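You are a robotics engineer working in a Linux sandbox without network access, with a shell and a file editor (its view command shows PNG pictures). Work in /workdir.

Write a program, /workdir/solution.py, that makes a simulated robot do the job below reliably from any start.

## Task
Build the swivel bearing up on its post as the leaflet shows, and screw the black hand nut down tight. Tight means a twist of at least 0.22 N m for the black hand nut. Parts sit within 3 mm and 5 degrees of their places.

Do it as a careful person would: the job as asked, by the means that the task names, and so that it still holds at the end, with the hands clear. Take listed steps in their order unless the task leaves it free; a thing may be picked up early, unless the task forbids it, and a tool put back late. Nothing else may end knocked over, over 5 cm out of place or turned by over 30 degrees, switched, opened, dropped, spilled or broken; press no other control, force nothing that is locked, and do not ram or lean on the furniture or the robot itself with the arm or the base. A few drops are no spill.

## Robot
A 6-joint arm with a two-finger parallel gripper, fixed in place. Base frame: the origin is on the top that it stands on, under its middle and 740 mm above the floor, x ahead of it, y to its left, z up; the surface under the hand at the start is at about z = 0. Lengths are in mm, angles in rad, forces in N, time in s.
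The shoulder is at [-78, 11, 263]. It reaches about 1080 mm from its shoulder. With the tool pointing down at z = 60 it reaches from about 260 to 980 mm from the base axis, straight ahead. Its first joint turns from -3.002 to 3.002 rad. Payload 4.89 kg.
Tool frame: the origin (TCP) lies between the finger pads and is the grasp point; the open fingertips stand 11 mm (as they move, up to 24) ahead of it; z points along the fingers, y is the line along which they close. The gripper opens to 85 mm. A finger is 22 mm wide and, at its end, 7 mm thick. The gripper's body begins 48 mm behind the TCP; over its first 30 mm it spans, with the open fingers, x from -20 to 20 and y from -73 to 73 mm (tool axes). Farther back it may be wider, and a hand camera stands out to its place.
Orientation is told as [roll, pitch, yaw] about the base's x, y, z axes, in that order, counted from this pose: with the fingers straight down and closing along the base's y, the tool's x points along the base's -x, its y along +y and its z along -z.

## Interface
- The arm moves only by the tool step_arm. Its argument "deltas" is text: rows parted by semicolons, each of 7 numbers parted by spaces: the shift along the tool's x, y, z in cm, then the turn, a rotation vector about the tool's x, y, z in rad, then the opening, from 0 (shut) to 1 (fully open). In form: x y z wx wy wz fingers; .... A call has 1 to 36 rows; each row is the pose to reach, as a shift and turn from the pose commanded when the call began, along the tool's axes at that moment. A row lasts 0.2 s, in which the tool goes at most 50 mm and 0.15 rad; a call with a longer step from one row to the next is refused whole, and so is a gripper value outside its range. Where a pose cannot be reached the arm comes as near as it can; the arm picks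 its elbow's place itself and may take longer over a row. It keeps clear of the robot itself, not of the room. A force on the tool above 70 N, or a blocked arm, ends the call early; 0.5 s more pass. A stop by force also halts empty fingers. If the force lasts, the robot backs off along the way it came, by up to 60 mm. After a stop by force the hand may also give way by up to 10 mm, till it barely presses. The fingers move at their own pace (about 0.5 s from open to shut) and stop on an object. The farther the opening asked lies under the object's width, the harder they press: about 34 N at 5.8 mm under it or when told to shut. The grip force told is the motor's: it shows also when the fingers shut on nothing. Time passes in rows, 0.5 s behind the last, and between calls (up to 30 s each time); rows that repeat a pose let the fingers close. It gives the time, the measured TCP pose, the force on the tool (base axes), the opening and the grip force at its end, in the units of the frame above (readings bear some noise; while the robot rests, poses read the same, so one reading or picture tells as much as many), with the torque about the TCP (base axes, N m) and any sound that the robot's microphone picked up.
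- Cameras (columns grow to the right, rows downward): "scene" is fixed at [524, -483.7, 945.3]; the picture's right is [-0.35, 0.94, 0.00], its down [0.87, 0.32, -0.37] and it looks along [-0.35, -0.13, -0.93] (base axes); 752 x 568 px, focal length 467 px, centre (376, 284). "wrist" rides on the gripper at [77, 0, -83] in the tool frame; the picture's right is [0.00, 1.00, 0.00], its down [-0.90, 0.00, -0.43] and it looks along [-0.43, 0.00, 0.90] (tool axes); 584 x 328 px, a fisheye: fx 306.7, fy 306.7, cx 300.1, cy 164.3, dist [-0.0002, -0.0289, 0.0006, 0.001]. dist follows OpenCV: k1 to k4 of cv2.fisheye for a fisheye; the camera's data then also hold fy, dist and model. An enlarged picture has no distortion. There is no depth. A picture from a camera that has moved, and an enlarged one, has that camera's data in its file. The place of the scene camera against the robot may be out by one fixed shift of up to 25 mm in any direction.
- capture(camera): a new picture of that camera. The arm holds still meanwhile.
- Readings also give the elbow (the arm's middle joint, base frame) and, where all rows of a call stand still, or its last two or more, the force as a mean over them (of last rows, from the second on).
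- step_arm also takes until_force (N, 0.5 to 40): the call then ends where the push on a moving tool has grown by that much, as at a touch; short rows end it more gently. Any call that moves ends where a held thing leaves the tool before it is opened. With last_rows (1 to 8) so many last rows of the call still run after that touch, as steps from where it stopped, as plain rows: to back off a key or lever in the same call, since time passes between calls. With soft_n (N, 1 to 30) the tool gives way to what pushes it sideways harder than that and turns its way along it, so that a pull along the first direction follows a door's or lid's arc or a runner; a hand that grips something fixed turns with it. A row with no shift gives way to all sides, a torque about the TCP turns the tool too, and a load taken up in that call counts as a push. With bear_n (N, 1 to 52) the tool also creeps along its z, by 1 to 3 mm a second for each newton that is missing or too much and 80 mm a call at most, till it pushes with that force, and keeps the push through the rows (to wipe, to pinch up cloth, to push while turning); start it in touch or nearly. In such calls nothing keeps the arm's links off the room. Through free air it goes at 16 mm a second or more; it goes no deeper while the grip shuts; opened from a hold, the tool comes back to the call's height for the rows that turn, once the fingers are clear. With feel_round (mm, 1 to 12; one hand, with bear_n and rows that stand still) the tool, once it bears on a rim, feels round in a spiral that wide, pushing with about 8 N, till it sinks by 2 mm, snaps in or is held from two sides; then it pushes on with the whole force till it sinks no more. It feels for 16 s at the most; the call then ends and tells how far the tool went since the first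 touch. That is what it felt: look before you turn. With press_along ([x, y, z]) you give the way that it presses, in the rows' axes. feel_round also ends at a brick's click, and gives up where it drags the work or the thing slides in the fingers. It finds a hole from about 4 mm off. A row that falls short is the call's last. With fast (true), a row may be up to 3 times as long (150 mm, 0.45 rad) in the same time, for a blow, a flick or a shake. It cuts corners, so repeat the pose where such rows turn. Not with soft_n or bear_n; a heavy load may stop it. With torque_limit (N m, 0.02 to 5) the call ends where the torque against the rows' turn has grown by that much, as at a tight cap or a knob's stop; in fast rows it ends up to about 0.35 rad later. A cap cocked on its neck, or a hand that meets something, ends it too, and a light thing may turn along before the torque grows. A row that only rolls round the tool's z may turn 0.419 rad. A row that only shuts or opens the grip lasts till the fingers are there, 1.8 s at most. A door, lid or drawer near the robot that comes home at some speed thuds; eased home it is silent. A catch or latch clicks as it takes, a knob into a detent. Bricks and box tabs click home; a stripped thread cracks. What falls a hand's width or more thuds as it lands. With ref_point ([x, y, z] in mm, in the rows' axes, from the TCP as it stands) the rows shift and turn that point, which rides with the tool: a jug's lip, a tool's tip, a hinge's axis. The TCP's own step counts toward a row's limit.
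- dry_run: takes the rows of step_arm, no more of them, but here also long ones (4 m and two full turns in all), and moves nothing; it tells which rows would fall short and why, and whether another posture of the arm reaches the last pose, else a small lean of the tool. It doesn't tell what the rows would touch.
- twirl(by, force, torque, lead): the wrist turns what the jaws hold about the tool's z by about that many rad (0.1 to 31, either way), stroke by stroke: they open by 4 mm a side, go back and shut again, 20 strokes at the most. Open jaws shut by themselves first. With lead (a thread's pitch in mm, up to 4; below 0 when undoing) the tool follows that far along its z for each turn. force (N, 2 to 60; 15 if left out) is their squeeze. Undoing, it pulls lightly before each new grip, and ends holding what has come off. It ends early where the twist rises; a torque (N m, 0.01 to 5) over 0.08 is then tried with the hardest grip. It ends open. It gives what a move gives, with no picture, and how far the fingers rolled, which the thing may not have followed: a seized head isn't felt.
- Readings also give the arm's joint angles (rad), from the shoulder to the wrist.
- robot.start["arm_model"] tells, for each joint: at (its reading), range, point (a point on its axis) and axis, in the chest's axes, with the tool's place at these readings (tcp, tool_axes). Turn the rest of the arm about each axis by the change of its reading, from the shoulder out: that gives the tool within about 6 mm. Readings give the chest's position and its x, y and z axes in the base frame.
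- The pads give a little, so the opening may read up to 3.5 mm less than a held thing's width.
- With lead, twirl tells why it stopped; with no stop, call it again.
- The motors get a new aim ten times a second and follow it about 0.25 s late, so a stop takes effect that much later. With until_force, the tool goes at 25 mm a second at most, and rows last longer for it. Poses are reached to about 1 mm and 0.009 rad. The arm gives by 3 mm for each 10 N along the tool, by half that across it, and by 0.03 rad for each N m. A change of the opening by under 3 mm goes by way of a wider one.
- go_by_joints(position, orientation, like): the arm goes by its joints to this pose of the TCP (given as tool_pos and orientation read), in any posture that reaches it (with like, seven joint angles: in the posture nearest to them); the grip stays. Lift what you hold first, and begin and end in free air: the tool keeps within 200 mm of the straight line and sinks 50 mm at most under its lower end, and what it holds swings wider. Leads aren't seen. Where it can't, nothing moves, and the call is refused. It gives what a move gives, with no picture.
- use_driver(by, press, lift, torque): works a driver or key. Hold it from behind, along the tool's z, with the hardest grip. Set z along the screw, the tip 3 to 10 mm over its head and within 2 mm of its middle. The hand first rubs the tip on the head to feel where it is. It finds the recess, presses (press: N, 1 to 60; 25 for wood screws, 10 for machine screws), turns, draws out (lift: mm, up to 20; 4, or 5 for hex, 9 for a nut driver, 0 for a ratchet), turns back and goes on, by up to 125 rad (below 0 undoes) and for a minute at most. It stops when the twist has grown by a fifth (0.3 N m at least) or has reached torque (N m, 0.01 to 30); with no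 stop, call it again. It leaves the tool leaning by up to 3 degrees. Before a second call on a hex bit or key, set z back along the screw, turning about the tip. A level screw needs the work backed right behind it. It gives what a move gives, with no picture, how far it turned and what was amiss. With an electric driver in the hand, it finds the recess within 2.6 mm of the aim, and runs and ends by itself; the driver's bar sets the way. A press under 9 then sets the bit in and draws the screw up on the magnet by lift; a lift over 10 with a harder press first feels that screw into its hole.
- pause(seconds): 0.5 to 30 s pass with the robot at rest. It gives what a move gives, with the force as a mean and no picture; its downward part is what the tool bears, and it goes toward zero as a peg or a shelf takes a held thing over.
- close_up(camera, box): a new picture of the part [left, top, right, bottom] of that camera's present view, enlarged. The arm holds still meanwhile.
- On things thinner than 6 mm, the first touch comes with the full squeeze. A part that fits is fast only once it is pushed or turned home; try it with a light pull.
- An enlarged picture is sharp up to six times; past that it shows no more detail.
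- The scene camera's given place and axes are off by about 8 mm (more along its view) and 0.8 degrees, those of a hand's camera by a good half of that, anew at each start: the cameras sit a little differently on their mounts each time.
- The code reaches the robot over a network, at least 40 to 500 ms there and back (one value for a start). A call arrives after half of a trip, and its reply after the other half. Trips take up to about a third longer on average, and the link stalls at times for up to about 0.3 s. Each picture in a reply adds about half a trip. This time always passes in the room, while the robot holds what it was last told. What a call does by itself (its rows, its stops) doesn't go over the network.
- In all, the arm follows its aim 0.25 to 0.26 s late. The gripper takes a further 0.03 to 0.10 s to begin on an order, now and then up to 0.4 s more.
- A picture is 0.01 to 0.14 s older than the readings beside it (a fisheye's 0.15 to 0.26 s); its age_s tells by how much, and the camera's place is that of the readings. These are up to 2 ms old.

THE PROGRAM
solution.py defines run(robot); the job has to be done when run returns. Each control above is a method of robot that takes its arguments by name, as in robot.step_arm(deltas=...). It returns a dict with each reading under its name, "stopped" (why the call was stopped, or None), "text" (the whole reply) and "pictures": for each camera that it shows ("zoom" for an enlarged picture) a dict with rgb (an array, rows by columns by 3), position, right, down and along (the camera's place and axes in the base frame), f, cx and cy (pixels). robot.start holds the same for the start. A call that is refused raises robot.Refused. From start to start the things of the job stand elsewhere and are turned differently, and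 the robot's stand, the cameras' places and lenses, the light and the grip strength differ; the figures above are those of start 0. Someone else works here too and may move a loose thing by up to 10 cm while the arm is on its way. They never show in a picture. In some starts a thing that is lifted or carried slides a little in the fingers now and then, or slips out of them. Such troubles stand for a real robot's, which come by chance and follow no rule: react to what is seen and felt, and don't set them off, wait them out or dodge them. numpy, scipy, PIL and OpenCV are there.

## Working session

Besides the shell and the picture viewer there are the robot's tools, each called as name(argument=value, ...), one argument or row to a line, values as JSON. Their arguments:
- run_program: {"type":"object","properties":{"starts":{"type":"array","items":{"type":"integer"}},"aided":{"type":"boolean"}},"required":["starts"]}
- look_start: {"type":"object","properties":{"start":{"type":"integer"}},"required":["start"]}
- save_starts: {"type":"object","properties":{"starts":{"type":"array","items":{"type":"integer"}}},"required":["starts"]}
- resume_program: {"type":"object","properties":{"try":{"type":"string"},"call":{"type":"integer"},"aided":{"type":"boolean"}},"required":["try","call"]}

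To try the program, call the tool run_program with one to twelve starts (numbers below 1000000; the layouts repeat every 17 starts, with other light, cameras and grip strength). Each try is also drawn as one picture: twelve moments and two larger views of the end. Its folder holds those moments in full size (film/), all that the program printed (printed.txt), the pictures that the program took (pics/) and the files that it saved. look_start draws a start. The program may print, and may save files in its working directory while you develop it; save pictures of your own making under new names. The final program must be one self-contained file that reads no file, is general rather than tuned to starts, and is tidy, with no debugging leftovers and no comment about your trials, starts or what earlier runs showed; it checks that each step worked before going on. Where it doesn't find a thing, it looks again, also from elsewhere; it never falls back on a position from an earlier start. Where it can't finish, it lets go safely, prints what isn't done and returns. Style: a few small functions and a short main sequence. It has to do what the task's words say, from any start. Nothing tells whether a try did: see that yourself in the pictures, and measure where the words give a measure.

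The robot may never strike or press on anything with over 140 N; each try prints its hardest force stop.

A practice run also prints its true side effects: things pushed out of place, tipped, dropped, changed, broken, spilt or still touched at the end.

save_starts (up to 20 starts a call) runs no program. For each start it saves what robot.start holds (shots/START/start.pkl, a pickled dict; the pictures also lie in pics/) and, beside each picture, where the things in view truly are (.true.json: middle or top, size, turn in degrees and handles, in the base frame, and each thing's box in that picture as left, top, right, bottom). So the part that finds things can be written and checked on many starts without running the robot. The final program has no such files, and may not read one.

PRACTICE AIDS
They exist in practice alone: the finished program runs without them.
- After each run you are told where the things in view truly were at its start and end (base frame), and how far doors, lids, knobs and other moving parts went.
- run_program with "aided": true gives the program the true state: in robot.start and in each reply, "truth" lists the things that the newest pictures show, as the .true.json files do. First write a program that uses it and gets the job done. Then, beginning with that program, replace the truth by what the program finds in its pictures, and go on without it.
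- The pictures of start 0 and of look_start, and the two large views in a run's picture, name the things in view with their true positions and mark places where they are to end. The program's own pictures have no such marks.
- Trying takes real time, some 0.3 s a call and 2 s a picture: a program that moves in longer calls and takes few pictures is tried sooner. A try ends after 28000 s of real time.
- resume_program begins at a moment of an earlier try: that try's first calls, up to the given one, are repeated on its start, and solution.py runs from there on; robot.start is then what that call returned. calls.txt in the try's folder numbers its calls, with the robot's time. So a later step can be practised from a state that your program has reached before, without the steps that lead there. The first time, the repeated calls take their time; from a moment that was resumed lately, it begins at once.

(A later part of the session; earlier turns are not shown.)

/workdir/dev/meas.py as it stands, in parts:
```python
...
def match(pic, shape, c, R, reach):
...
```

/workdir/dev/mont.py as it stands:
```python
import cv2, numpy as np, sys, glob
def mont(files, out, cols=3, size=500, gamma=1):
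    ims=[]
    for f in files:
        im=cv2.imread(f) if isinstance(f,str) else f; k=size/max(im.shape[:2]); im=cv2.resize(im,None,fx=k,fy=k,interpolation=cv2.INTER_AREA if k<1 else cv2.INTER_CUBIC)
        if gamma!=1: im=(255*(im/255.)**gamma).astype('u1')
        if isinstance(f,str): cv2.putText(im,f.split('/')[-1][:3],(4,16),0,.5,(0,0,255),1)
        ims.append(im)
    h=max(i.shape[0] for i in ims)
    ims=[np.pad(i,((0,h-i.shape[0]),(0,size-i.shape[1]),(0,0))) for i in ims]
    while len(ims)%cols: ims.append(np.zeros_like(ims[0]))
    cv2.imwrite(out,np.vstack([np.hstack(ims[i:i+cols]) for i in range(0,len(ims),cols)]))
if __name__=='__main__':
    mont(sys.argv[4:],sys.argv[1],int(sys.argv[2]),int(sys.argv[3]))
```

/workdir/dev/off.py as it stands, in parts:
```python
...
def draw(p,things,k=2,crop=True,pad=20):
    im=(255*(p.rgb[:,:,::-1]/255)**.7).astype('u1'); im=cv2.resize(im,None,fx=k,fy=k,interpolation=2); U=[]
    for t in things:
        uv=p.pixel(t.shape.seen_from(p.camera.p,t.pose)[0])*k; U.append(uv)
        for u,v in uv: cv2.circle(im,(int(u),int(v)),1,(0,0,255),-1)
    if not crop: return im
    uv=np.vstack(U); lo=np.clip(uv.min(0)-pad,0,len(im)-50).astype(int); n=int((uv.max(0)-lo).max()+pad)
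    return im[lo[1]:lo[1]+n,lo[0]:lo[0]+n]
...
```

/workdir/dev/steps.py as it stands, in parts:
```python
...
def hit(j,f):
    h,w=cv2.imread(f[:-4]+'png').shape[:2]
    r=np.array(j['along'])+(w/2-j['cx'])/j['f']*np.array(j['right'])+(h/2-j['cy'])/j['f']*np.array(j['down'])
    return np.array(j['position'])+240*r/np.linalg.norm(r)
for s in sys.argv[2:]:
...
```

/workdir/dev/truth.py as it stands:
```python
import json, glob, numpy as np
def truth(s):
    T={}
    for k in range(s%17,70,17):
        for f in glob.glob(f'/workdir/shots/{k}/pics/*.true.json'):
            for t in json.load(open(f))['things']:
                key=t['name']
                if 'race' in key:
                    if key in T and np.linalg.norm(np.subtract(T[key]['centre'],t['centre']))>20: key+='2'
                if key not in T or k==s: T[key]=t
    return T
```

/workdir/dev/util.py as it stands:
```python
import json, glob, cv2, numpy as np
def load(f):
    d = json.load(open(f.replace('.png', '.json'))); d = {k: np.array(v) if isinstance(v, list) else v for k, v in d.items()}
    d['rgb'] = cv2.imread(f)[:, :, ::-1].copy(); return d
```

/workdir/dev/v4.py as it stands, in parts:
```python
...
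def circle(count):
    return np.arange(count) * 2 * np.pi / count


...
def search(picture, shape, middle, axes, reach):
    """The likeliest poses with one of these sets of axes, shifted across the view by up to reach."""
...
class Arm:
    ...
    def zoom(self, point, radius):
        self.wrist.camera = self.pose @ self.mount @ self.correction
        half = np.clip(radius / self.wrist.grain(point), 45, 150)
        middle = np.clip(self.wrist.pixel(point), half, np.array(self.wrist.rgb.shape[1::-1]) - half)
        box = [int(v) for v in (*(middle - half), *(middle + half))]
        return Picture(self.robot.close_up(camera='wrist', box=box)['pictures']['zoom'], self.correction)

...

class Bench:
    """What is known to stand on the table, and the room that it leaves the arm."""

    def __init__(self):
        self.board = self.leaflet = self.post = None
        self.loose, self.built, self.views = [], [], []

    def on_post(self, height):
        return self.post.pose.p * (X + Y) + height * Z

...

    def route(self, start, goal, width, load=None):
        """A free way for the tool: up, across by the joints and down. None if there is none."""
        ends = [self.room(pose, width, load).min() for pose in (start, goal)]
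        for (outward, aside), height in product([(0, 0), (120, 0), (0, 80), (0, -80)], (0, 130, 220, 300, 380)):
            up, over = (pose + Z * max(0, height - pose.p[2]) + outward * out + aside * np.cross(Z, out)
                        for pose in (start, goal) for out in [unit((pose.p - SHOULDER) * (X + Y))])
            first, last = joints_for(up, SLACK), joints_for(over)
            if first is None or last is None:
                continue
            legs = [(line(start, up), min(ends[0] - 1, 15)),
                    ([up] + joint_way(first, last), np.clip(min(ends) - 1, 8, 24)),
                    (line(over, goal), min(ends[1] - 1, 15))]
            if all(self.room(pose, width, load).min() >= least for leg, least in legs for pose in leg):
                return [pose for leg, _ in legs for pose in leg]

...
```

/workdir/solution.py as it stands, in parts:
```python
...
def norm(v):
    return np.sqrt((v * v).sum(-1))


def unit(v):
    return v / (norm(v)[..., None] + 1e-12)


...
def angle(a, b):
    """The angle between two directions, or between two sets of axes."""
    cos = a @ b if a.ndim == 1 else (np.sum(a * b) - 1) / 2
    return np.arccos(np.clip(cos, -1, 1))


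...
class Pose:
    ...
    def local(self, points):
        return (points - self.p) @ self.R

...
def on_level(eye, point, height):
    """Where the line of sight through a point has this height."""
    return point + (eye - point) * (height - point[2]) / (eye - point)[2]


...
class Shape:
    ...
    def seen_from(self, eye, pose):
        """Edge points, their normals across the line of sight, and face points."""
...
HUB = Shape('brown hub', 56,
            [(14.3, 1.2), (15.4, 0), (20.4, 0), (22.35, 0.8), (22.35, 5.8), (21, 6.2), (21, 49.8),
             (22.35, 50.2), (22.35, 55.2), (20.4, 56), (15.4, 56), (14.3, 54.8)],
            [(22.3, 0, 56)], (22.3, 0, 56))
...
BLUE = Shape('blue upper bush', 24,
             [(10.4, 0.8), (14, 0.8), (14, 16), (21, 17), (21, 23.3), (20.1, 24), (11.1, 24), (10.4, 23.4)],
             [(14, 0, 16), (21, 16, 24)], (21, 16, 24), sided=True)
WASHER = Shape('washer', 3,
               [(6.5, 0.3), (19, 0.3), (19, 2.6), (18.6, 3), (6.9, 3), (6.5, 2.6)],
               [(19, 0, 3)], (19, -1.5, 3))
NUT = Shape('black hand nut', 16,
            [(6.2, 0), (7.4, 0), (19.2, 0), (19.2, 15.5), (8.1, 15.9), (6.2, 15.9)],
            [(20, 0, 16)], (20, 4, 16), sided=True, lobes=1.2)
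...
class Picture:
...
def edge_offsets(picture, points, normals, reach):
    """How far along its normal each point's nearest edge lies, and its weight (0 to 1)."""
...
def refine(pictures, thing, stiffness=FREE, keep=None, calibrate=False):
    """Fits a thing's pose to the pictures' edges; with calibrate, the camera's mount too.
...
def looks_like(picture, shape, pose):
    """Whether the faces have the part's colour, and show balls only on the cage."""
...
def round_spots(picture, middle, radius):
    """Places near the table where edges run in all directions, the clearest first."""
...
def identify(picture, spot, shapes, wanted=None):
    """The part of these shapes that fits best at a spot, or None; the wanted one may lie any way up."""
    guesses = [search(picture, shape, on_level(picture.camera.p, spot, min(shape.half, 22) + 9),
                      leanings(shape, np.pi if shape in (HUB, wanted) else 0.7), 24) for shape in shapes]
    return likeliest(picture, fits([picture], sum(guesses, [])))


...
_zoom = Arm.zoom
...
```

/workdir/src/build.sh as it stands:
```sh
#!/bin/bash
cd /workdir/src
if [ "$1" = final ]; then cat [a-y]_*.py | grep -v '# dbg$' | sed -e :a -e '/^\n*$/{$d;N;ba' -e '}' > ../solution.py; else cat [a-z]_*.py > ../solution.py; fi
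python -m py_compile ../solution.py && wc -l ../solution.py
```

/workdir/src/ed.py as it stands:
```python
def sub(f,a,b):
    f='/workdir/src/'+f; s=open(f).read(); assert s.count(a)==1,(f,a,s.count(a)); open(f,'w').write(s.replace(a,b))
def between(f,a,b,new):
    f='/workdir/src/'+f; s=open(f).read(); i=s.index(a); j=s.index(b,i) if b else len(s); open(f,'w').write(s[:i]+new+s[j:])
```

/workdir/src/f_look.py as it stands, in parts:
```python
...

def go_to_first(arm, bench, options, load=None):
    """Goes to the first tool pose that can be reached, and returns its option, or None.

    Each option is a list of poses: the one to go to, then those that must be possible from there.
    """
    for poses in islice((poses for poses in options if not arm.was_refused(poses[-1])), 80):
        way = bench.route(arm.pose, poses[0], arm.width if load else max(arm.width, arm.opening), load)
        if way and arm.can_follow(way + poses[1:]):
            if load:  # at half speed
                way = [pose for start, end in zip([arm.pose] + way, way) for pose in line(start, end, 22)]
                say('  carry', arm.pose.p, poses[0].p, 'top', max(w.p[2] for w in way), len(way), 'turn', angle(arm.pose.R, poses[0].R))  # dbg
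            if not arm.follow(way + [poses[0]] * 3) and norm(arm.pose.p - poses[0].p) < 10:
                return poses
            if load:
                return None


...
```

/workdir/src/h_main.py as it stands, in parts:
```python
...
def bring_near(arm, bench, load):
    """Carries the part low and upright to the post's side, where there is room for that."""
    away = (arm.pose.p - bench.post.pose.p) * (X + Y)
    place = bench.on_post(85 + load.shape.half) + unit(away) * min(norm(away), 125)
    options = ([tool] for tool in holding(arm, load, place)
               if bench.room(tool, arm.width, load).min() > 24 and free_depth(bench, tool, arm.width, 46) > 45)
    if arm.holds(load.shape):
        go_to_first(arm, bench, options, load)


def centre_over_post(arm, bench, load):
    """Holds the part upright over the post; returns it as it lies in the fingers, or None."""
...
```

```bash
cd /workdir && cat > dev/carry.py <<'E'
import glob,re,sys,numpy as np
num=lambda s:np.array([float(v) for v in s.split()])
for f in sorted(glob.glob(f'/workdir/runs/{sys.argv[1]}_*/notes.txt')):
    L=open(f).read().split('\n'); last=None; out=[]
    for i,l in enumerate(L):
        m=re.match(r'\d+ (steel race|brass ball cage|white lower bush|brown hub|blue upper bush|washer|black hand nut) [\d.]+ \[([^\]]+)\] lean (\d+)',l)
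        if m: last=m; out.append('| '+m[1].split()[0][:5])
        c=re.search(r'carry \[(.*?)\] \[(.*?)\] top (\S+) (\d+) turn (\S+)',l)
        if c: out.append('%.0f>%.0f'%(float(c[3]),num(c[2])[2])+('/t'+c[5][:3] if float(c[5])>1 else ''))
        if 'left the tool' in l:
            p=num(re.search(r'\[([^\]]+)\]',l)[1])
            nxt=next((mm for k in L[i+1:] for mm in [re.match(r'\d+ '+last[1]+r' [\d.]+ \[([^\]]+)\] lean (\d+)',k)] if mm),None)
            out.append('SLIP(z%.0f d%.0f)'%(p[2],np.hypot(*(num(nxt[1])-p)[:2]) if nxt else -1))
    print(f.split('/')[-2],' '.join(out))
E
python dev/carry.py 063
```

```text
063_start2023 | steel 108>108 221>190 | brass 108>108 221>190 | steel 105>105 221>187 | white 220>117 220>199 | brown 130>122/t2.4 222>204 | blue 119>119 220>201 | washe 112>105 223>187 | black 220>194
063_start2028 | steel 108>108 SLIP(z104 d180) | steel 108>107 224>189 | brass 110>110 225>192 SLIP(z222 d3) | brass 108>108 226>190 | steel 107>107 225>189 SLIP(z224 d30) | steel 113>105 222>187 | white 119>119 224>201 | brown 135>134 221>216 | blue 123>123 221>205 | washe 111>104 225>186 | black 108>108/t1.6 222>190 224>96 | black 111>111 223>193
063_start2031 | steel 108>107 224>189 | brass 108>108 227>190 | steel 106>106 220>188 | white | white 115>115 220>197 | brown | brown 134>134 224>216 | blue 122>122 SLIP(z122 d15) | blue 122>122 SLIP(z120 d85) | blue 130>80/t2.7 | blue 130>120/t1.2 202>202 SLIP(z200 d74) | blue 122>122/t2.7 223>204 | washe 112>105 224>187 | black 111>111 222>193
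063_start2039 | steel SLIP(z104 d215) | steel 107>107 223>189 | brass SLIP(z77 d2) | brass | brass 108>108 222>190 | steel 107>107 222>189 | white 115>115 221>197 | brown 220>123/t2.1 223>205 | blue 122>122 220>204 | washe 112>106 224>188 | black 111>111 222>193
063_start2041 | steel 239>188 | brass | brass 108>108 220>190 | steel 106>106 221>188 | white 116>116 221>198 | brown 134>134 221>216 | blue 122>122 204>204 | washe 112>106 224>188 | black 111>111 220>193
063_start230781 | steel SLIP(z104 d298) | steel 106>106 221>188 | brass 109>109 224>191 | steel 106>106 223>188 220>189 220>185 | white 122>122 224>204 | brown 220>122/t1.8 221>204 | blue 122>122 220>204 | washe 112>106 224>188 | black 111>111 220>193
```

```bash
cd /workdir/src && python - <<'E'
from ed import *
sub('e_bench.py', '''class Bench:
''', '''HEIGHTS = (0, 130, 220, 300, 380)  # those to which the tool may rise before it crosses the bench


class Bench:
''')
sub('e_bench.py', "def route(self, start, goal, width, load=None):", "def route(self, start, goal, width, load=None, heights=HEIGHTS):")
sub('e_bench.py', "(0, -80)], (0, 130, 220, 300, 380)):", "(0, -80)], heights):")
sub('f_look.py', "def go_to_first(arm, bench, options, load=None):", "def go_to_first(arm, bench, options, load=None, heights=HEIGHTS):")
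sub('f_look.py', "max(arm.width, arm.opening), load)", "max(arm.width, arm.opening), load, heights)")
sub('h_main.py', '''        go_to_first(arm, bench, options, load)


def centre''', '''        go_to_first(arm, bench, options, load, HEIGHTS[:2])


def centre''')
E
./build.sh final && cd .. && grep -n -E "say\(|tell\(|dbg|pickle|open\(|truth" solution.py; cp solution.py dev/v5.py; diff dev/v4.py dev/v5.py
```

```text
1303 ../solution.py
659a660,662
> HEIGHTS = (0, 130, 220, 300, 380)  # those to which the tool may rise before it crosses the bench
> 
> 
730c733
<     def route(self, start, goal, width, load=None):
---
>     def route(self, start, goal, width, load=None, heights=HEIGHTS):
733c736
<         for (outward, aside), height in product([(0, 0), (120, 0), (0, 80), (0, -80)], (0, 130, 220, 300, 380)):
---
>         for (outward, aside), height in product([(0, 0), (120, 0), (0, 80), (0, -80)], heights):
761c764
< def go_to_first(arm, bench, options, load=None):
---
> def go_to_first(arm, bench, options, load=None, heights=HEIGHTS):
767c770
<         way = bench.route(arm.pose, poses[0], arm.width if load else max(arm.width, arm.opening), load)
---
>         way = bench.route(arm.pose, poses[0], arm.width if load else max(arm.width, arm.opening), load, heights)
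768a772,773
>             if load:  # at half speed
>                 way = [pose for start, end in zip([arm.pose] + way, way) for pose in line(start, end, 22)]
1143a1149,1158
> def bring_near(arm, bench, load):
>     """Carries the part low and upright to the post's side, where there is room for that."""
>     away = (arm.pose.p - bench.post.pose.p) * (X + Y)
>     place = bench.on_post(85 + load.shape.half) + unit(away) * min(norm(away), 125)
>     options = ([tool] for tool in holding(arm, load, place)
>                if bench.room(tool, arm.width, load).min() > 24 and free_depth(bench, tool, arm.width, 46) > 45)
>     if arm.holds(load.shape):
>         go_to_first(arm, bench, options, load, HEIGHTS[:2])
> 
> 
1219a1235
>     bring_near(arm, bench, load)
```

run_program(
  starts=[3009,3010,3011,3012,3013,3014,3015,3016,3017,3018,3019,3020],
)

```text
start 3009: the program ran to its end; ended at 693 s after 243 calls; force stops 0; side effects: none; picture: runs/064_start3009/film.png
truly, at the start (base frame, mm): steel bearing race middle [95.0, -598.0, 15.0], turned 144.0 degrees; brass ball cage middle [285.0, -576.0, 16.0], turned 73.0 degrees; steel bearing race middle [389.0, -608.0, 11.0], turned 161.0 degrees; white lower bush middle [-136.0, -436.0, 21.0], turned 5.0 degrees; brown swivel hub middle [186.0, -857.0, 22.0], turned 135.0 degrees; blue upper bush middle [-70.0, -480.0, 23.0], turned -63.0 degrees; wide top washer middle [244.0, -732.0, 22.0], turned -45.0 degrees; black hand nut middle [35.0, -562.0, 19.0], turned 118.0 degrees; swivel leaflet middle [-128.0, -673.0, 133.0], turned 130.0 degrees; swivel post middle [149.0, -516.0, 79.0], turned 135.0 degrees; swivel job board middle [124.0, -541.0, 13.0], turned 135.0 degrees
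truly, at the end (base frame, mm): steel bearing race middle [149.0, -516.0, 45.0], turned 153.0 degrees; brass ball cage middle [149.0, -516.0, 53.0], turned 55.0 degrees; steel bearing race middle [149.0, -517.0, 62.0], turned 135.0 degrees; white lower bush middle [149.0, -516.0, 76.0], turned 37.0 degrees; brown swivel hub middle [148.0, -516.0, 98.0], turned -46.0 degrees; blue upper bush middle [149.0, -516.0, 122.0], turned -33.0 degrees; wide top washer middle [150.0, -517.0, 135.0], turned -47.0 degrees; black hand nut middle [149.0, -516.0, 145.0], turned 141.0 degrees; swivel post middle [149.0, -516.0, 79.0], turned 135.0 degrees; swivel job board middle [124.0, -541.0, 13.0], turned 135.0 degrees; swivel leaflet middle [-128.0, -673.0, 133.0], turned 130.0 degrees
The nut bore a steady twist of 0.49 N m.
The bearing is built and the nut is tight.

start 3010: the program ran to its end; ended at 748 s after 276 calls; force stops 0; side effects: none; picture: runs/064_start3010/film.png
truly, at the start (base frame, mm): steel bearing race middle [779.0, -195.0, 12.0], turned 68.0 degrees; brass ball cage middle [362.0, -385.0, 16.0], turned -4.0 degrees; steel bearing race middle [443.0, -380.0, 15.0], turned -119.0 degrees; white lower bush middle [334.0, -316.0, 21.0], turned -115.0 degrees; brown swivel hub middle [584.0, -205.0, 39.0], turned 19.0 degrees; blue upper bush middle [620.0, -349.0, 23.0], turned -142.0 degrees; wide top washer middle [690.0, -345.0, 22.0], turned 0.0 degrees; black hand nut middle [256.0, -406.0, 19.0], turned -120.0 degrees; swivel post middle [470.0, -260.0, 79.0], turned -180.0 degrees; swivel job board middle [470.0, -295.0, 13.0], turned -180.0 degrees; swivel leaflet middle [552.0, -550.0, 133.0], turned -180.0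 degrees
truly, at the end (base frame, mm): steel bearing race middle [470.0, -260.0, 45.0], turned 32.0 degrees; brass ball cage middle [470.0, -260.0, 54.0], turned 25.0 degrees; steel bearing race middle [470.0, -260.0, 62.0], turned -110.0 degrees; white lower bush middle [470.0, -260.0, 76.0], turned -99.0 degrees; brown swivel hub middle [590.0, -296.0, 33.0], turned 78.0 degrees; blue upper bush middle [620.0, -349.0, 23.0], turned -142.0 degrees; wide top washer middle [690.0, -345.0, 22.0], turned 0.0 degrees; black hand nut middle [256.0, -406.0, 19.0], turned -120.0 degrees; swivel post middle [470.0, -260.0, 79.0], turned -180.0 degrees; swivel job board middle [470.0, -295.0, 13.0], turned 180.0 degrees; swivel leaflet middle [552.0, -550.0, 133.0], turned -180.0 degrees
The brown hub slipped from the fingers.
The brown hub slipped from the fingers.
Stopped: the brown hub was not found. Not done: brown hub, blue upper bush, washer, black hand nut

start 3011: the program ran to its end; ended at 805 s after 280 calls; force stops 0; side effects: none; picture: runs/064_start3011/film.png
truly, at the start (base frame, mm): steel bearing race middle [429.0, -237.0, 15.0], turned 57.0 degrees; brass ball cage middle [230.0, -246.0, 16.0], turned -82.0 degrees; steel bearing race middle [739.0, -273.0, 14.0], turned 12.0 degrees; white lower bush middle [312.0, -216.0, 21.0], turned 19.0 degrees; brown swivel hub middle [652.0, 12.0, 28.0], turned 72.0 degrees; blue upper bush middle [545.0, -200.0, 23.0], turned -177.0 degrees; wide top washer middle [690.0, -195.0, 22.0], turned 0.0 degrees; black hand nut middle [364.0, -6.0, 14.0], turned -140.0 degrees; swivel post middle [470.0, -110.0, 79.0], turned -180.0 degrees; swivel job board middle [470.0, -145.0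, 13.0], turned -180.0 degrees; swivel leaflet middle [438.0, -423.0, 133.0], turned 179.0 degrees
truly, at the end (base frame, mm): steel bearing race middle [470.0, -110.0, 45.0], turned 77.0 degrees; brass ball cage middle [470.0, -110.0, 53.0], turned -30.0 degrees; steel bearing race middle [470.0, -110.0, 62.0], turned 29.0 degrees; white lower bush middle [470.0, -110.0, 76.0], turned 53.0 degrees; brown swivel hub middle [470.0, -111.0, 98.0], turned 53.0 degrees; blue upper bush middle [470.0, -110.0, 122.0], turned 173.0 degrees; wide top washer middle [470.0, -111.0, 135.0], turned -3.0 degrees; black hand nut middle [470.0, -110.0, 145.0], turned -164.0 degrees; swivel post middle [470.0, -110.0, 79.0], turned 180.0 degrees; swivel job board middle [470.0, -145.0, 13.0], turned -180.0 degrees; swivel leaflet middle [438.0, -423.0, 133.0], turned 179.0 degrees
The brown hub slipped from the fingers.
The nut bore a steady twist of 0.43 N m.
The bearing is built and the nut is tight.

start 3012: the program ran to its end; ended at 700 s after 243 calls; force stops 0; side effects: none; picture: runs/064_start3012/film.png
truly, at the start (base frame, mm): steel bearing race middle [580.0, -146.0, 15.0], turned -9.0 degrees; brass ball cage middle [278.0, -219.0, 16.0], turned -78.0 degrees; steel bearing race middle [583.0, 46.0, 4.0], turned -24.0 degrees; white lower bush middle [186.0, -334.0, 21.0], turned 46.0 degrees; brown swivel hub middle [628.0, -265.0, 39.0], turned 140.0 degrees; blue upper bush middle [341.0, -104.0, 12.0], turned -45.0 degrees; wide top washer middle [690.0, -295.0, 22.0], turned 0.0 degrees; black hand nut middle [444.0, -364.0, 19.0], turned -125.0 degrees; swivel post middle [470.0, -210.0, 79.0], turned -180.0 degrees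; swivel job board middle [470.0, -245.0, 13.0], turned -180.0 degrees; swivel leaflet middle [434.0, -514.0, 133.0], turned -179.0 degrees
truly, at the end (base frame, mm): steel bearing race middle [470.0, -210.0, 45.0], turned -20.0 degrees; brass ball cage middle [470.0, -210.0, 53.0], turned -44.0 degrees; steel bearing race middle [470.0, -210.0, 62.0], turned -62.0 degrees; white lower bush middle [470.0, -210.0, 76.0], turned 87.0 degrees; brown swivel hub middle [470.0, -211.0, 98.0], turned 141.0 degrees; blue upper bush middle [470.0, -210.0, 122.0], turned -51.0 degrees; wide top washer middle [471.0, -210.0, 135.0], turned 4.0 degrees; black hand nut middle [470.0, -210.0, 145.0], turned -102.0 degrees; swivel post middle [470.0, -210.0, 79.0], turned -180.0 degrees; swivel job board middle [470.0, -245.0, 13.0], turned 180.0 degrees; swivel leaflet middle [434.0, -514.0, 133.0], turned -179.0 degrees
The nut bore a steady twist of 0.46 N m.
The bearing is built and the nut is tight.

start 3013: the program ran to its end; ended at 734 s after 292 calls; force stops 0; side effects: none; picture: runs/064_start3013/film.png
truly, at the start (base frame, mm): steel bearing race middle [681.0, -57.0, 11.0], turned -167.0 degrees; brass ball cage middle [209.0, -291.0, 16.0], turned -87.0 degrees; steel bearing race middle [773.0, -132.0, 14.0], turned 138.0 degrees; white lower bush middle [390.0, -53.0, 16.0], turned 136.0 degrees; brown swivel hub middle [820.0, -290.0, 21.0], turned 90.0 degrees; blue upper bush middle [529.0, -285.0, 23.0], turned 99.0 degrees; wide top washer middle [690.0, -245.0, 22.0], turned 0.0 degrees; black hand nut middle [275.0, -202.0, 19.0], turned -10.0 degrees; swivel post middle [470.0, -160.0, 79.0], turned 180.0 degrees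; swivel job board middle [470.0, -195.0, 13.0], turned 180.0 degrees
truly, at the end (base frame, mm): steel bearing race middle [469.0, -162.0, 62.0], turned 165.0 degrees; brass ball cage middle [469.0, -161.0, 53.0], turned -42.0 degrees; steel bearing race middle [469.0, -161.0, 45.0], turned 113.0 degrees; white lower bush middle [469.0, -161.0, 76.0], turned 111.0 degrees; brown swivel hub middle [468.0, -161.0, 98.0], turned -61.0 degrees; blue upper bush middle [469.0, -161.0, 122.0], turned 92.0 degrees; wide top washer middle [470.0, -161.0, 135.0], turned -8.0 degrees; black hand nut middle [469.0, -161.0, 145.0], turned 27.0 degrees; swivel post middle [469.0, -161.0, 79.0], turned 180.0 degrees; swivel job board middle [470.0, -195.0, 13.0], turned 180.0 degrees; swivel leaflet middle [516.0, -472.0, 133.0], turned -178.0 degrees
The brass ball cage was not gripped; looking again.
The nut bore a steady twist of 0.38 N m.
The bearing is built and the nut is tight.

start 3014: the program ran to its end; ended at 764 s after 288 calls; force stops 0; side effects: none; picture: runs/064_start3014/film.png
truly, at the start (base frame, mm): steel bearing race middle [665.0, -172.0, 15.0], turned -75.0 degrees; brass ball cage middle [205.0, -162.0, 16.0], turned 86.0 degrees; steel bearing race middle [494.0, -233.0, 15.0], turned -31.0 degrees; white lower bush middle [185.0, -89.0, 10.0], turned -169.0 degrees; brown swivel hub middle [376.0, -93.0, 33.0], turned -152.0 degrees; blue upper bush middle [93.0, -332.0, 23.0], turned -118.0 degrees; wide top washer middle [590.0, -295.0, 22.0], turned 0.0 degrees; black hand nut middle [384.0, -375.0, 17.0], turned -112.0 degrees; swivel post middle [370.0, -210.0, 79.0], turned -180.0 degrees; swivel job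 board middle [370.0, -245.0, 13.0], turned -180.0 degrees
truly, at the end (base frame, mm): steel bearing race middle [370.0, -209.0, 62.0], turned -99.0 degrees; brass ball cage middle [370.0, -210.0, 53.0], turned 116.0 degrees; steel bearing race middle [370.0, -210.0, 45.0], turned -40.0 degrees; white lower bush middle [370.0, -210.0, 76.0], turned -170.0 degrees; brown swivel hub middle [370.0, -210.0, 98.0], turned 178.0 degrees; blue upper bush middle [370.0, -210.0, 122.0], turned -98.0 degrees; wide top washer middle [371.0, -210.0, 135.0], turned -15.0 degrees; black hand nut middle [370.0, -210.0, 145.0], turned -140.0 degrees; swivel post middle [370.0, -210.0, 79.0], turned -180.0 degrees; swivel job board middle [370.0, -245.0, 13.0], turned 180.0 degrees; swivel leaflet middle [445.0, -524.0, 133.0], turned -179.0 degrees
The blue upper bush was not gripped; looking again.
Setting the black hand nut down for a better grip.
The nut bore a steady twist of 0.40 N m.
The bearing is built and the nut is tight.

start 3015: the program ran to its end; ended at 716 s after 247 calls; force stops 0; side effects: none; picture: runs/064_start3015/film.png
truly, at the start (base frame, mm): steel bearing race middle [416.0, -396.0, 15.0], turned -66.0 degrees; brass ball cage middle [184.0, -220.0, 16.0], turned -129.0 degrees; steel bearing race middle [599.0, -162.0, 12.0], turned 153.0 degrees; white lower bush middle [191.0, -146.0, 10.0], turned 173.0 degrees; brown swivel hub middle [731.0, -229.0, 21.0], turned -90.0 degrees; blue upper bush middle [294.0, -370.0, 23.0], turned -89.0 degrees; wide top washer middle [590.0, -345.0, 22.0], turned 0.0 degrees; black hand nut middle [185.0, -357.0, 19.0], turned 87.0 degrees; swivel post middle [370.0, -260.0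, 79.0], turned 180.0 degrees; swivel job board middle [370.0, -295.0, 13.0], turned 180.0 degrees
truly, at the end (base frame, mm): steel bearing race middle [370.0, -260.0, 45.0], turned -62.0 degrees; brass ball cage middle [370.0, -260.0, 53.0], turned -101.0 degrees; steel bearing race middle [370.0, -260.0, 62.0], turned 118.0 degrees; white lower bush middle [370.0, -260.0, 76.0], turned -126.0 degrees; brown swivel hub middle [371.0, -260.0, 98.0], turned 164.0 degrees; blue upper bush middle [370.0, -260.0, 122.0], turned -76.0 degrees; wide top washer middle [370.0, -260.0, 135.0], turned -21.0 degrees; black hand nut middle [370.0, -260.0, 145.0], turned 120.0 degrees; swivel post middle [370.0, -260.0, 79.0], turned -180.0 degrees; swivel job board middle [370.0, -295.0, 13.0], turned 180.0 degrees; swivel leaflet middle [347.0, -561.0, 133.0], turned 179.0 degrees
The nut bore a steady twist of 0.43 N m.
The bearing is built and the nut is tight.

start 3016: the program ran to its end; ended at 680 s after 247 calls; force stops 0; side effects: none; picture: runs/064_start3016/film.png
truly, at the start (base frame, mm): steel bearing race middle [415.0, 16.0, 4.0], turned 46.0 degrees; brass ball cage middle [245.0, -18.0, 15.0], turned 173.0 degrees; steel bearing race middle [481.0, -244.0, 15.0], turned -160.0 degrees; white lower bush middle [264.0, -204.0, 21.0], turned -119.0 degrees; brown swivel hub middle [647.0, -110.0, 39.0], turned 155.0 degrees; blue upper bush middle [157.0, -239.0, 23.0], turned -145.0 degrees; wide top washer middle [640.0, -195.0, 22.0], turned 0.0 degrees; black hand nut middle [375.0, -209.0, 19.0], turned -165.0 degrees; swivel leaflet middle [489.0, -399.0, 133.0], turned -178.0 degrees; swivel job board middle [420.0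, -145.0, 13.0], turned -180.0 degrees; swivel post middle [420.0, -110.0, 79.0], turned -180.0 degrees
truly, at the end (base frame, mm): steel bearing race middle [419.0, -110.0, 62.0], turned 28.0 degrees; brass ball cage middle [420.0, -110.0, 53.0], turned 98.0 degrees; steel bearing race middle [420.0, -110.0, 45.0], turned -163.0 degrees; white lower bush middle [420.0, -110.0, 76.0], turned -83.0 degrees; brown swivel hub middle [420.0, -110.0, 98.0], turned 139.0 degrees; blue upper bush middle [420.0, -110.0, 122.0], turned -91.0 degrees; wide top washer middle [420.0, -111.0, 135.0], turned -8.0 degrees; black hand nut middle [420.0, -110.0, 145.0], turned -148.0 degrees; swivel post middle [420.0, -110.0, 79.0], turned 180.0 degrees; swivel job board middle [420.0, -145.0, 13.0], turned 180.0 degrees; swivel leaflet middle [489.0, -399.0, 133.0], turned -178.0 degrees
The nut bore a steady twist of 0.54 N m.
The bearing is built and the nut is tight.

start 3017: the program ran to its end; ended at 700 s after 247 calls; force stops 0; side effects: none; picture: runs/064_start3017/film.png
truly, at the start (base frame, mm): steel bearing race middle [551.0, 23.0, 4.0], turned 120.0 degrees; brass ball cage middle [326.0, -103.0, 16.0], turned -22.0 degrees; steel bearing race middle [755.0, -194.0, 15.0], turned -112.0 degrees; white lower bush middle [489.0, -62.0, 18.0], turned 103.0 degrees; brown swivel hub middle [523.0, -271.0, 39.0], turned -69.0 degrees; blue upper bush middle [402.0, -310.0, 23.0], turned 143.0 degrees; wide top washer middle [690.0, -245.0, 22.0], turned 0.0 degrees; black hand nut middle [278.0, -259.0, 19.0], turned -61.0 degrees; swivel post middle [470.0, -160.0, 79.0], turned 180.0 degrees; swivel job board middle [470.0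, -195.0, 13.0], turned 180.0 degrees
truly, at the end (base frame, mm): steel bearing race middle [470.0, -159.0, 62.0], turned 90.0 degrees; brass ball cage middle [470.0, -160.0, 53.0], turned -20.0 degrees; steel bearing race middle [470.0, -160.0, 45.0], turned -112.0 degrees; white lower bush middle [470.0, -160.0, 76.0], turned 66.0 degrees; brown swivel hub middle [470.0, -160.0, 98.0], turned -64.0 degrees; blue upper bush middle [471.0, -160.0, 122.0], turned 157.0 degrees; wide top washer middle [471.0, -160.0, 135.0], turned 4.0 degrees; black hand nut middle [470.0, -160.0, 145.0], turned -24.0 degrees; swivel post middle [470.0, -160.0, 79.0], turned 180.0 degrees; swivel job board middle [470.0, -195.0, 13.0], turned 180.0 degrees; swivel leaflet middle [406.0, -483.0, 133.0], turned -180.0 degrees
The nut bore a steady twist of 0.37 N m.
The bearing is built and the nut is tight.

start 3018: the program ran to its end; ended at 832 s after 271 calls; force stops 0; side effects: none; picture: runs/064_start3018/film.png
truly, at the start (base frame, mm): steel bearing race middle [697.0, -103.0, 15.0], turned 129.0 degrees; brass ball cage middle [386.0, -220.0, 16.0], turned 91.0 degrees; steel bearing race middle [582.0, -13.0, 13.0], turned -87.0 degrees; white lower bush middle [426.0, -12.0, 18.0], turned 103.0 degrees; brown swivel hub middle [713.0, -183.0, 39.0], turned -53.0 degrees; blue upper bush middle [251.0, -143.0, 23.0], turned -68.0 degrees; wide top washer middle [640.0, -195.0, 22.0], turned 0.0 degrees; black hand nut middle [483.0, -212.0, 19.0], turned 3.0 degrees; swivel leaflet middle [348.0, -406.0, 133.0], turned -179.0 degrees; swivel job board middle [420.0, -145.0, 13.0], turned 180.0 degrees; swivel post middle [420.0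, -110.0, 79.0], turned 180.0 degrees
truly, at the end (base frame, mm): steel bearing race middle [419.0, -110.0, 62.0], turned 128.0 degrees; brass ball cage middle [419.0, -110.0, 53.0], turned 100.0 degrees; steel bearing race middle [420.0, -110.0, 45.0], turned -126.0 degrees; white lower bush middle [419.0, -110.0, 76.0], turned 48.0 degrees; brown swivel hub middle [419.0, -110.0, 98.0], turned -57.0 degrees; blue upper bush middle [419.0, -111.0, 122.0], turned -40.0 degrees; wide top washer middle [420.0, -111.0, 135.0], turned 1.0 degrees; black hand nut middle [419.0, -110.0, 145.0], turned 4.0 degrees; swivel post middle [419.0, -110.0, 79.0], turned 180.0 degrees; swivel job board middle [420.0, -145.0, 13.0], turned 180.0 degrees; swivel leaflet middle [348.0, -406.0, 133.0], turned -179.0 degrees
The steel race was not gripped; looking again.
The white lower bush was not gripped; looking again.
The nut bore a steady twist of 0.42 N m.
The bearing is built and the nut is tight.

start 3019: the program ran to its end; ended at 687 s after 257 calls; force stops 0; side effects: none; picture: runs/064_start3019/film.png
truly, at the start (base frame, mm): steel bearing race middle [688.0, -61.0, 4.0], turned -170.0 degrees; brass ball cage middle [271.0, -11.0, 5.0], turned 24.0 degrees; steel bearing race middle [717.0, -356.0, 15.0], turned 139.0 degrees; white lower bush middle [390.0, -311.0, 21.0], turned -70.0 degrees; brown swivel hub middle [572.0, -266.0, 39.0], turned -89.0 degrees; blue upper bush middle [220.0, -369.0, 23.0], turned 173.0 degrees; wide top washer middle [640.0, -295.0, 22.0], turned 0.0 degrees; black hand nut middle [299.0, -275.0, 19.0], turned 158.0 degrees; swivel post middle [420.0, -210.0, 79.0], turned -180.0 degrees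; swivel leaflet middle [355.0, -528.0, 133.0], turned 179.0 degrees; swivel job board middle [420.0, -245.0, 13.0], turned -180.0 degrees
truly, at the end (base frame, mm): steel bearing race middle [420.0, -209.0, 62.0], turned 166.0 degrees; brass ball cage middle [420.0, -210.0, 53.0], turned 30.0 degrees; steel bearing race middle [420.0, -210.0, 45.0], turned 124.0 degrees; white lower bush middle [420.0, -210.0, 76.0], turned -51.0 degrees; brown swivel hub middle [421.0, -210.0, 98.0], turned -82.0 degrees; blue upper bush middle [420.0, -210.0, 122.0], turned -153.0 degrees; wide top washer middle [420.0, -210.0, 135.0], turned -4.0 degrees; black hand nut middle [420.0, -210.0, 145.0], turned 172.0 degrees; swivel post middle [420.0, -210.0, 79.0], turned -180.0 degrees; swivel job board middle [420.0, -245.0, 13.0], turned 180.0 degrees; swivel leaflet middle [355.0, -528.0, 133.0], turned 179.0 degrees
The nut bore a steady twist of 0.57 N m.
The bearing is built and the nut is tight.

start 3020: the program ran to its end; ended at 837 s after 289 calls; force stops 0; side effects: none; picture: runs/064_start3020/film.png
truly, at the start (base frame, mm): steel bearing race middle [543.0, -255.0, 15.0], turned 86.0 degrees; brass ball cage middle [134.0, -268.0, 16.0], turned 53.0 degrees; steel bearing race middle [547.0, -174.0, 15.0], turned 113.0 degrees; white lower bush middle [411.0, -235.0, 21.0], turned 154.0 degrees; brown swivel hub middle [626.0, 8.0, 28.0], turned 30.0 degrees; blue upper bush middle [341.0, 13.0, 12.0], turned -26.0 degrees; wide top washer middle [640.0, -195.0, 22.0], turned 0.0 degrees; black hand nut middle [304.0, -275.0, 17.0], turned -87.0 degrees
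truly, at the end (base frame, mm): steel bearing race middle [420.0, -110.0, 45.0], turned 96.0 degrees; brass ball cage middle [420.0, -110.0, 53.0], turned 78.0 degrees; steel bearing race middle [420.0, -110.0, 62.0], turned 115.0 degrees; white lower bush middle [420.0, -110.0, 76.0], turned 157.0 degrees; brown swivel hub middle [420.0, -111.0, 98.0], turned 0.0 degrees; blue upper bush middle [420.0, -110.0, 122.0], turned -55.0 degrees; wide top washer middle [420.0, -111.0, 135.0], turned -6.0 degrees; black hand nut middle [420.0, -110.0, 145.0], turned -38.0 degrees; swivel post middle [420.0, -110.0, 79.0], turned 180.0 degrees; swivel job board middle [420.0, -145.0, 13.0], turned 180.0 degrees; swivel leaflet middle [460.0, -414.0, 133.0], turned 179.0 degrees
The brass ball cage slipped from the fingers.
Setting the black hand nut down for a better grip.
The nut bore a steady twist of 0.66 N m.
The bearing is built and the nut is tight.
```

```bash
cd /workdir; python - <<'E'
import glob, cv2, json, numpy as np
d='runs/064_start3010'
calls=[l.split() for l in open(d+'/calls.txt')]
print(' '.join(c[0]+c[-1][0] for c in calls[140:200]))
cu=[c for c in calls if c[-1]=='close_up']
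fs=sorted(glob.glob(d+'/pics/*zoom.png')); t=[]
P=np.array([590,-296,33.])
for k,(c,f) in enumerate(zip(cu,fs)):
    j=json.load(open(f[:-3]+'json')); o=np.array([j[a] for a in('right','down','along')])@(P-j['position']); u=o[:2]/o[2]*j['f']+[j['cx'],j['cy']]
    im=cv2.imread(f)
    if int(c[0])>140 and (u>0).all() and (u<im.shape[1::-1]).all():
        cv2.circle(im,tuple(int(v) for v in u),int(50*j['f']/o[2]),(0,0,255),2)
        im=cv2.resize(im,(290,290),interpolation=cv2.INTER_AREA); cv2.putText(im,'%d c%s'%(k,c[0]),(5,22),0,0.7,(0,0,255),2); t.append(im)
print(len(t))
t=(t+[0*t[0]]*18)[:18]
cv2.imwrite('dev/s.png',np.vstack([np.hstack(t[i:i+6]) for i in (0,6,12)]))
E
cat dev/off.py
```

```text
141s 142c 143d 144s 145s 146s 147s 148s 149d 150s 151d 152s 153d 154s 155c 156d 157s 158c 159d 160s 161c 162d 163s 164c 165d 166s 167c 168d 169s 170c 171d 172s 173c 174d 175s 176s 177s 178s 179s 180d 181s 182c 183d 184s 185c 186d 187s 188c 189d 190s 191c 192d 193s 194c 195d 196s 197c 198d 199s 200c
17
import pickle
import sys; sys.path.insert(0,'/workdir')
from solution import *
import solution as S
from truth import truth
from util import load
from mont import mont
import glob, time
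def pics(run):
    log=pickle.load(open(f'../runs/{run}/log.pkl','rb')); fs=sorted(glob.glob(f'../runs/{run}/pics/*_zoom.png'))
    out=[]
    for f,l in zip(fs,log):
        p=Picture(load(f),Pose(*l['corr'])); p.log=l; p.file=f; out.append(p)
    return out
def draw(p,things,k=2,crop=True,pad=20):
    im=(255*(p.rgb[:,:,::-1]/255)**.7).astype('u1'); im=cv2.resize(im,None,fx=k,fy=k,interpolation=2); U=[]
    for t in things:
        uv=p.pixel(t.shape.seen_from(p.camera.p,t.pose)[0])*k; U.append(uv)
        for u,v in uv: cv2.circle(im,(int(u),int(v)),1,(0,0,255),-1)
    if not crop: return im
    uv=np.vstack(U); lo=np.clip(uv.min(0)-pad,0,len(im)-50).astype(int); n=int((uv.max(0)-lo).max()+pad)
    return im[lo[1]:lo[1]+n,lo[0]:lo[0]+n]
def deg(R): return np.degrees(Rotation.from_matrix(R).as_rotvec())
```

View /workdir/dev/s.png

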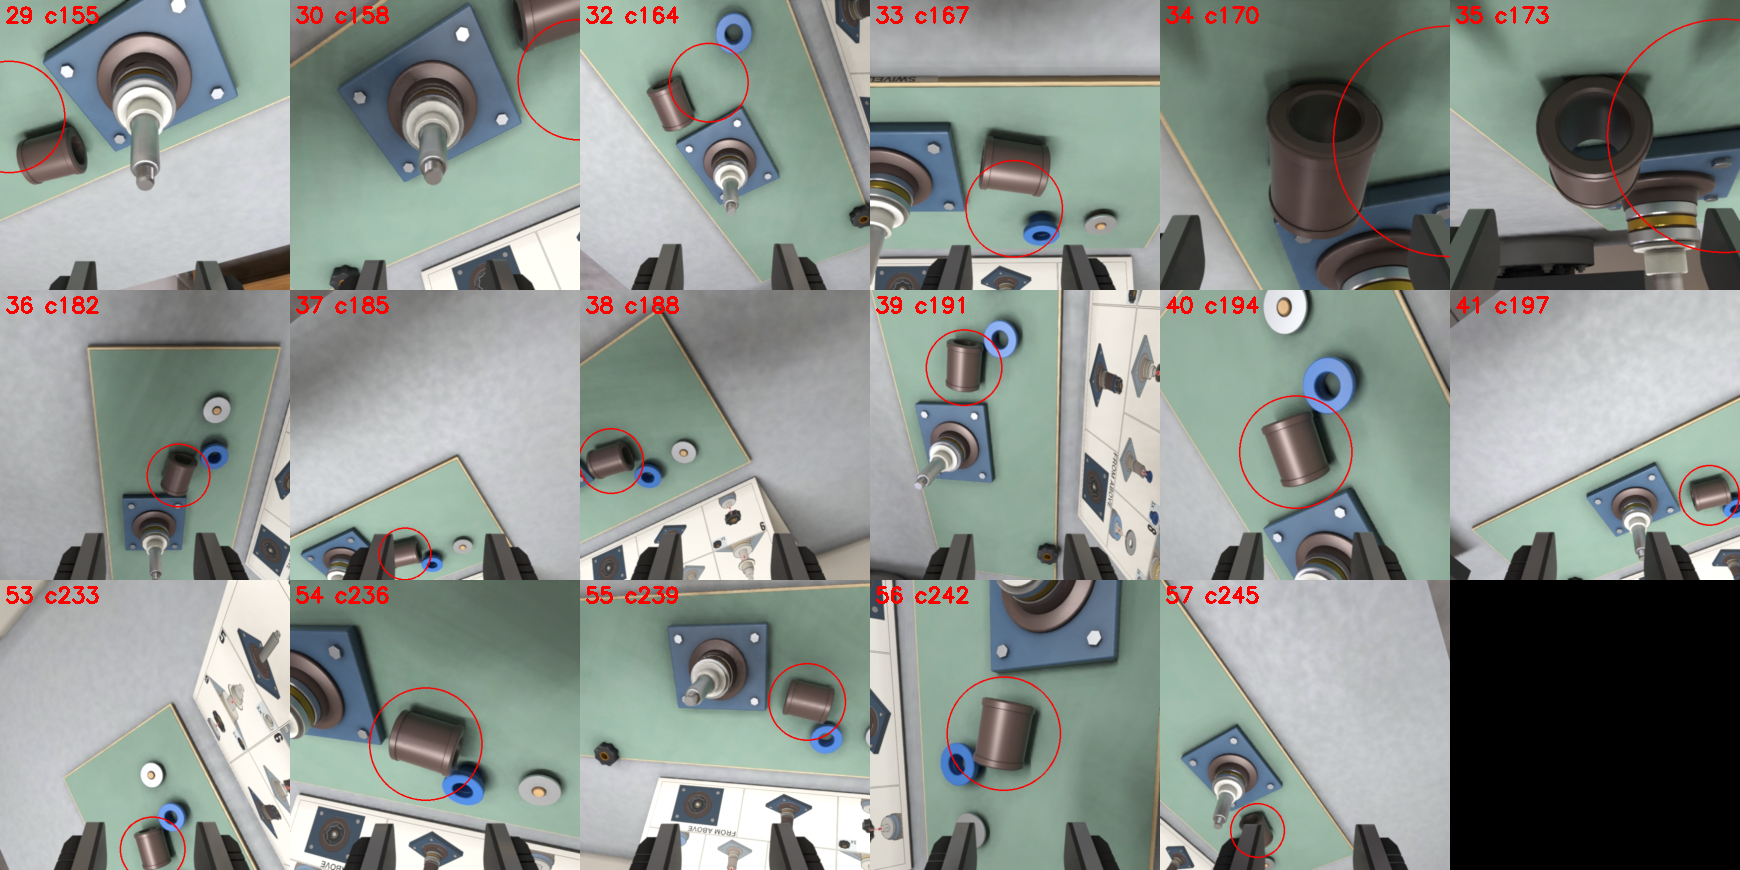

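```bash
cd /workdir/src && ./build.sh >/dev/null; cd ../dev && cat > t3010.py <<'E'
from off import *
fs=sorted(glob.glob('../runs/064_start3010/pics/*_zoom.png'))
P=np.array([590,-296,33.]); shapes=[HUB,BLUE,WASHER,NUT]
for k in (36,38,39,40,54,55,56):
    p=Picture(load(fs[k])); eye=p.camera.p; rad=115 if k in (40,54,56) else 190
    t0=time.time(); spots=round_spots(p,P*(X+Y)+15*Z,rad); q=on_level(eye,P,15)
    out=[]
    for s in spots:
        if norm(s-q)<80:
            t=identify(p,s,shapes,HUB); out.append('%.0f:%s'%(norm(s-q),t and '%s %.2f'%(t.shape.name[:5],t.score)))
    t=identify(p,q,shapes,HUB)
    print(k,len(spots),out,'| at true place',t and (t.shape.name,round(t.score,2),(t.pose.p-P).round()))
E
python t3010.py; cp v5.py ../solution.py
```

```text
36 19 ['67:blue  0.55', '37:None'] | at true place ('brown hub', np.float64(0.38), array([5., 0., 3.]))
38 14 ['59:blue  0.53', '41:None'] | at true place ('brown hub', np.float64(0.34), array([4., 3., 5.]))
39 14 ['69:blue  0.60', '36:blue  0.58', '56:None', '28:None'] | at true place ('brown hub', np.float64(0.32), array([ 4., -2.,  3.]))
40 6 ['71:blue  0.61', '63:None', '29:None'] | at true place ('brown hub', np.float64(0.32), array([ -0.,  -6., -15.]))
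54 6 ['53:blue  0.56', '36:None'] | at true place ('brown hub', np.float64(0.31), array([  1.,   4., -12.]))
55 12 ['55:blue  0.59', '28:brown 0.28'] | at true place ('brown hub', np.float64(0.36), array([1., 1., 1.]))
56 9 ['55:blue  0.57', '28:None', '69:None'] | at true place ('brown hub', np.float64(0.53), array([-0.,  0.,  1.]))
```

```bash
cd /workdir && cmp solution.py dev/v5.py && echo "solution = v5"; cd src && ./build.sh >/dev/null; cd ../dev && cat > t3010b.py <<'E'
from off import *
fs=sorted(glob.glob('../runs/064_start3010/pics/*_zoom.png'))
P=np.array([590,-296,33.]); ps={k:Picture(load(fs[k])) for k in (36,38,39,40,54,55,56)}
t=identify(ps[56],on_level(ps[56].camera.p,P,15),[HUB],HUB)
t=refine([ps[k] for k in (40,54,56)],t); print(t.pose.p,t.pose.axis)
ims=[]
for k,p in ps.items():
    g=search(p,HUB,t.pose.p,[t.pose.R],15); r=refine([p],g[0]) if g else None
    pose=r.pose
    points, normals, _ = HUB.seen_from(p.camera.p, pose); off,w=edge_offsets(p,points,normals,1.2)
    ib=norm(pose.local(points)[:, :2]) < HUB.bore + 2
    share=w/w.sum(); par=abs(share @ (normals @ p.camera.R @ [1, 1j, 0]) ** 2)
    print(k,'%.2f'%r.score,(pose.p-P).round(),'view %.0f'%np.degrees(angle(unit(p.camera.p-P),pose.axis)),'n',len(w),'bore',ib.sum(),'%.2f'%(w[ib].mean() if ib.any() else -1),'rim %.2f'%w[~ib].mean(),'par %.2f'%par,looks_like(p,HUB,pose))
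    if k in (40,54,56): ims.append(cv2.resize(draw(p,[r],3),(420,420)))
cv2.imwrite('s.png',np.hstack(ims))
E
python t3010b.py; cp v5.py ../solution.py; ls
```

```text
solution = v5
[ 590.28224906 -296.85077552   31.94074117] [ 0.97837389 -0.20626738 -0.01543669]
36 0.38 [ 5. -0.  3.] view 58 n 565 bore 107 0.44 rim 0.46 par 0.19 True
38 0.34 [5. 3. 5.] view 61 n 565 bore 105 0.42 rim 0.44 par 0.12 True
39 0.32 [ 3. -1.  3.] view 73 n 576 bore 97 0.43 rim 0.51 par 0.33 True
40 0.50 [ 2. -1. -0.] view 83 n 552 bore 65 0.80 rim 0.68 par 0.49 True
54 0.34 [ 2.  1. -0.] view 76 n 564 bore 95 0.54 rim 0.57 par 0.44 True
55 0.36 [1. 2. 4.] view 94 n 566 bore 65 0.85 rim 0.56 par 0.62 True
56 0.53 [-0. -0.  1.] view 96 n 552 bore 65 0.87 rim 0.70 par 0.49 True
base0.py
bypost.py
carry.py
d3.pkl
end_057.png
endsheet.py
feat.pkl
flipsim.py
fuzz.py
lost.py
m.png
meas.py
meas2.py
mem.log
mont.py
off.py
phantom.py
pole.py
prof.py
rec.py
rect.py
ring.py
s.png
seen.pkl
side.py
spots.pkl
steps.png
steps.py
stuck.py
sumry.sh
t.py
t2.py
t3.py
t3010.py
t3010b.py
truth.py
util.py
v2.py
v3.py
v4.py
v5.py
wallsim.py
```

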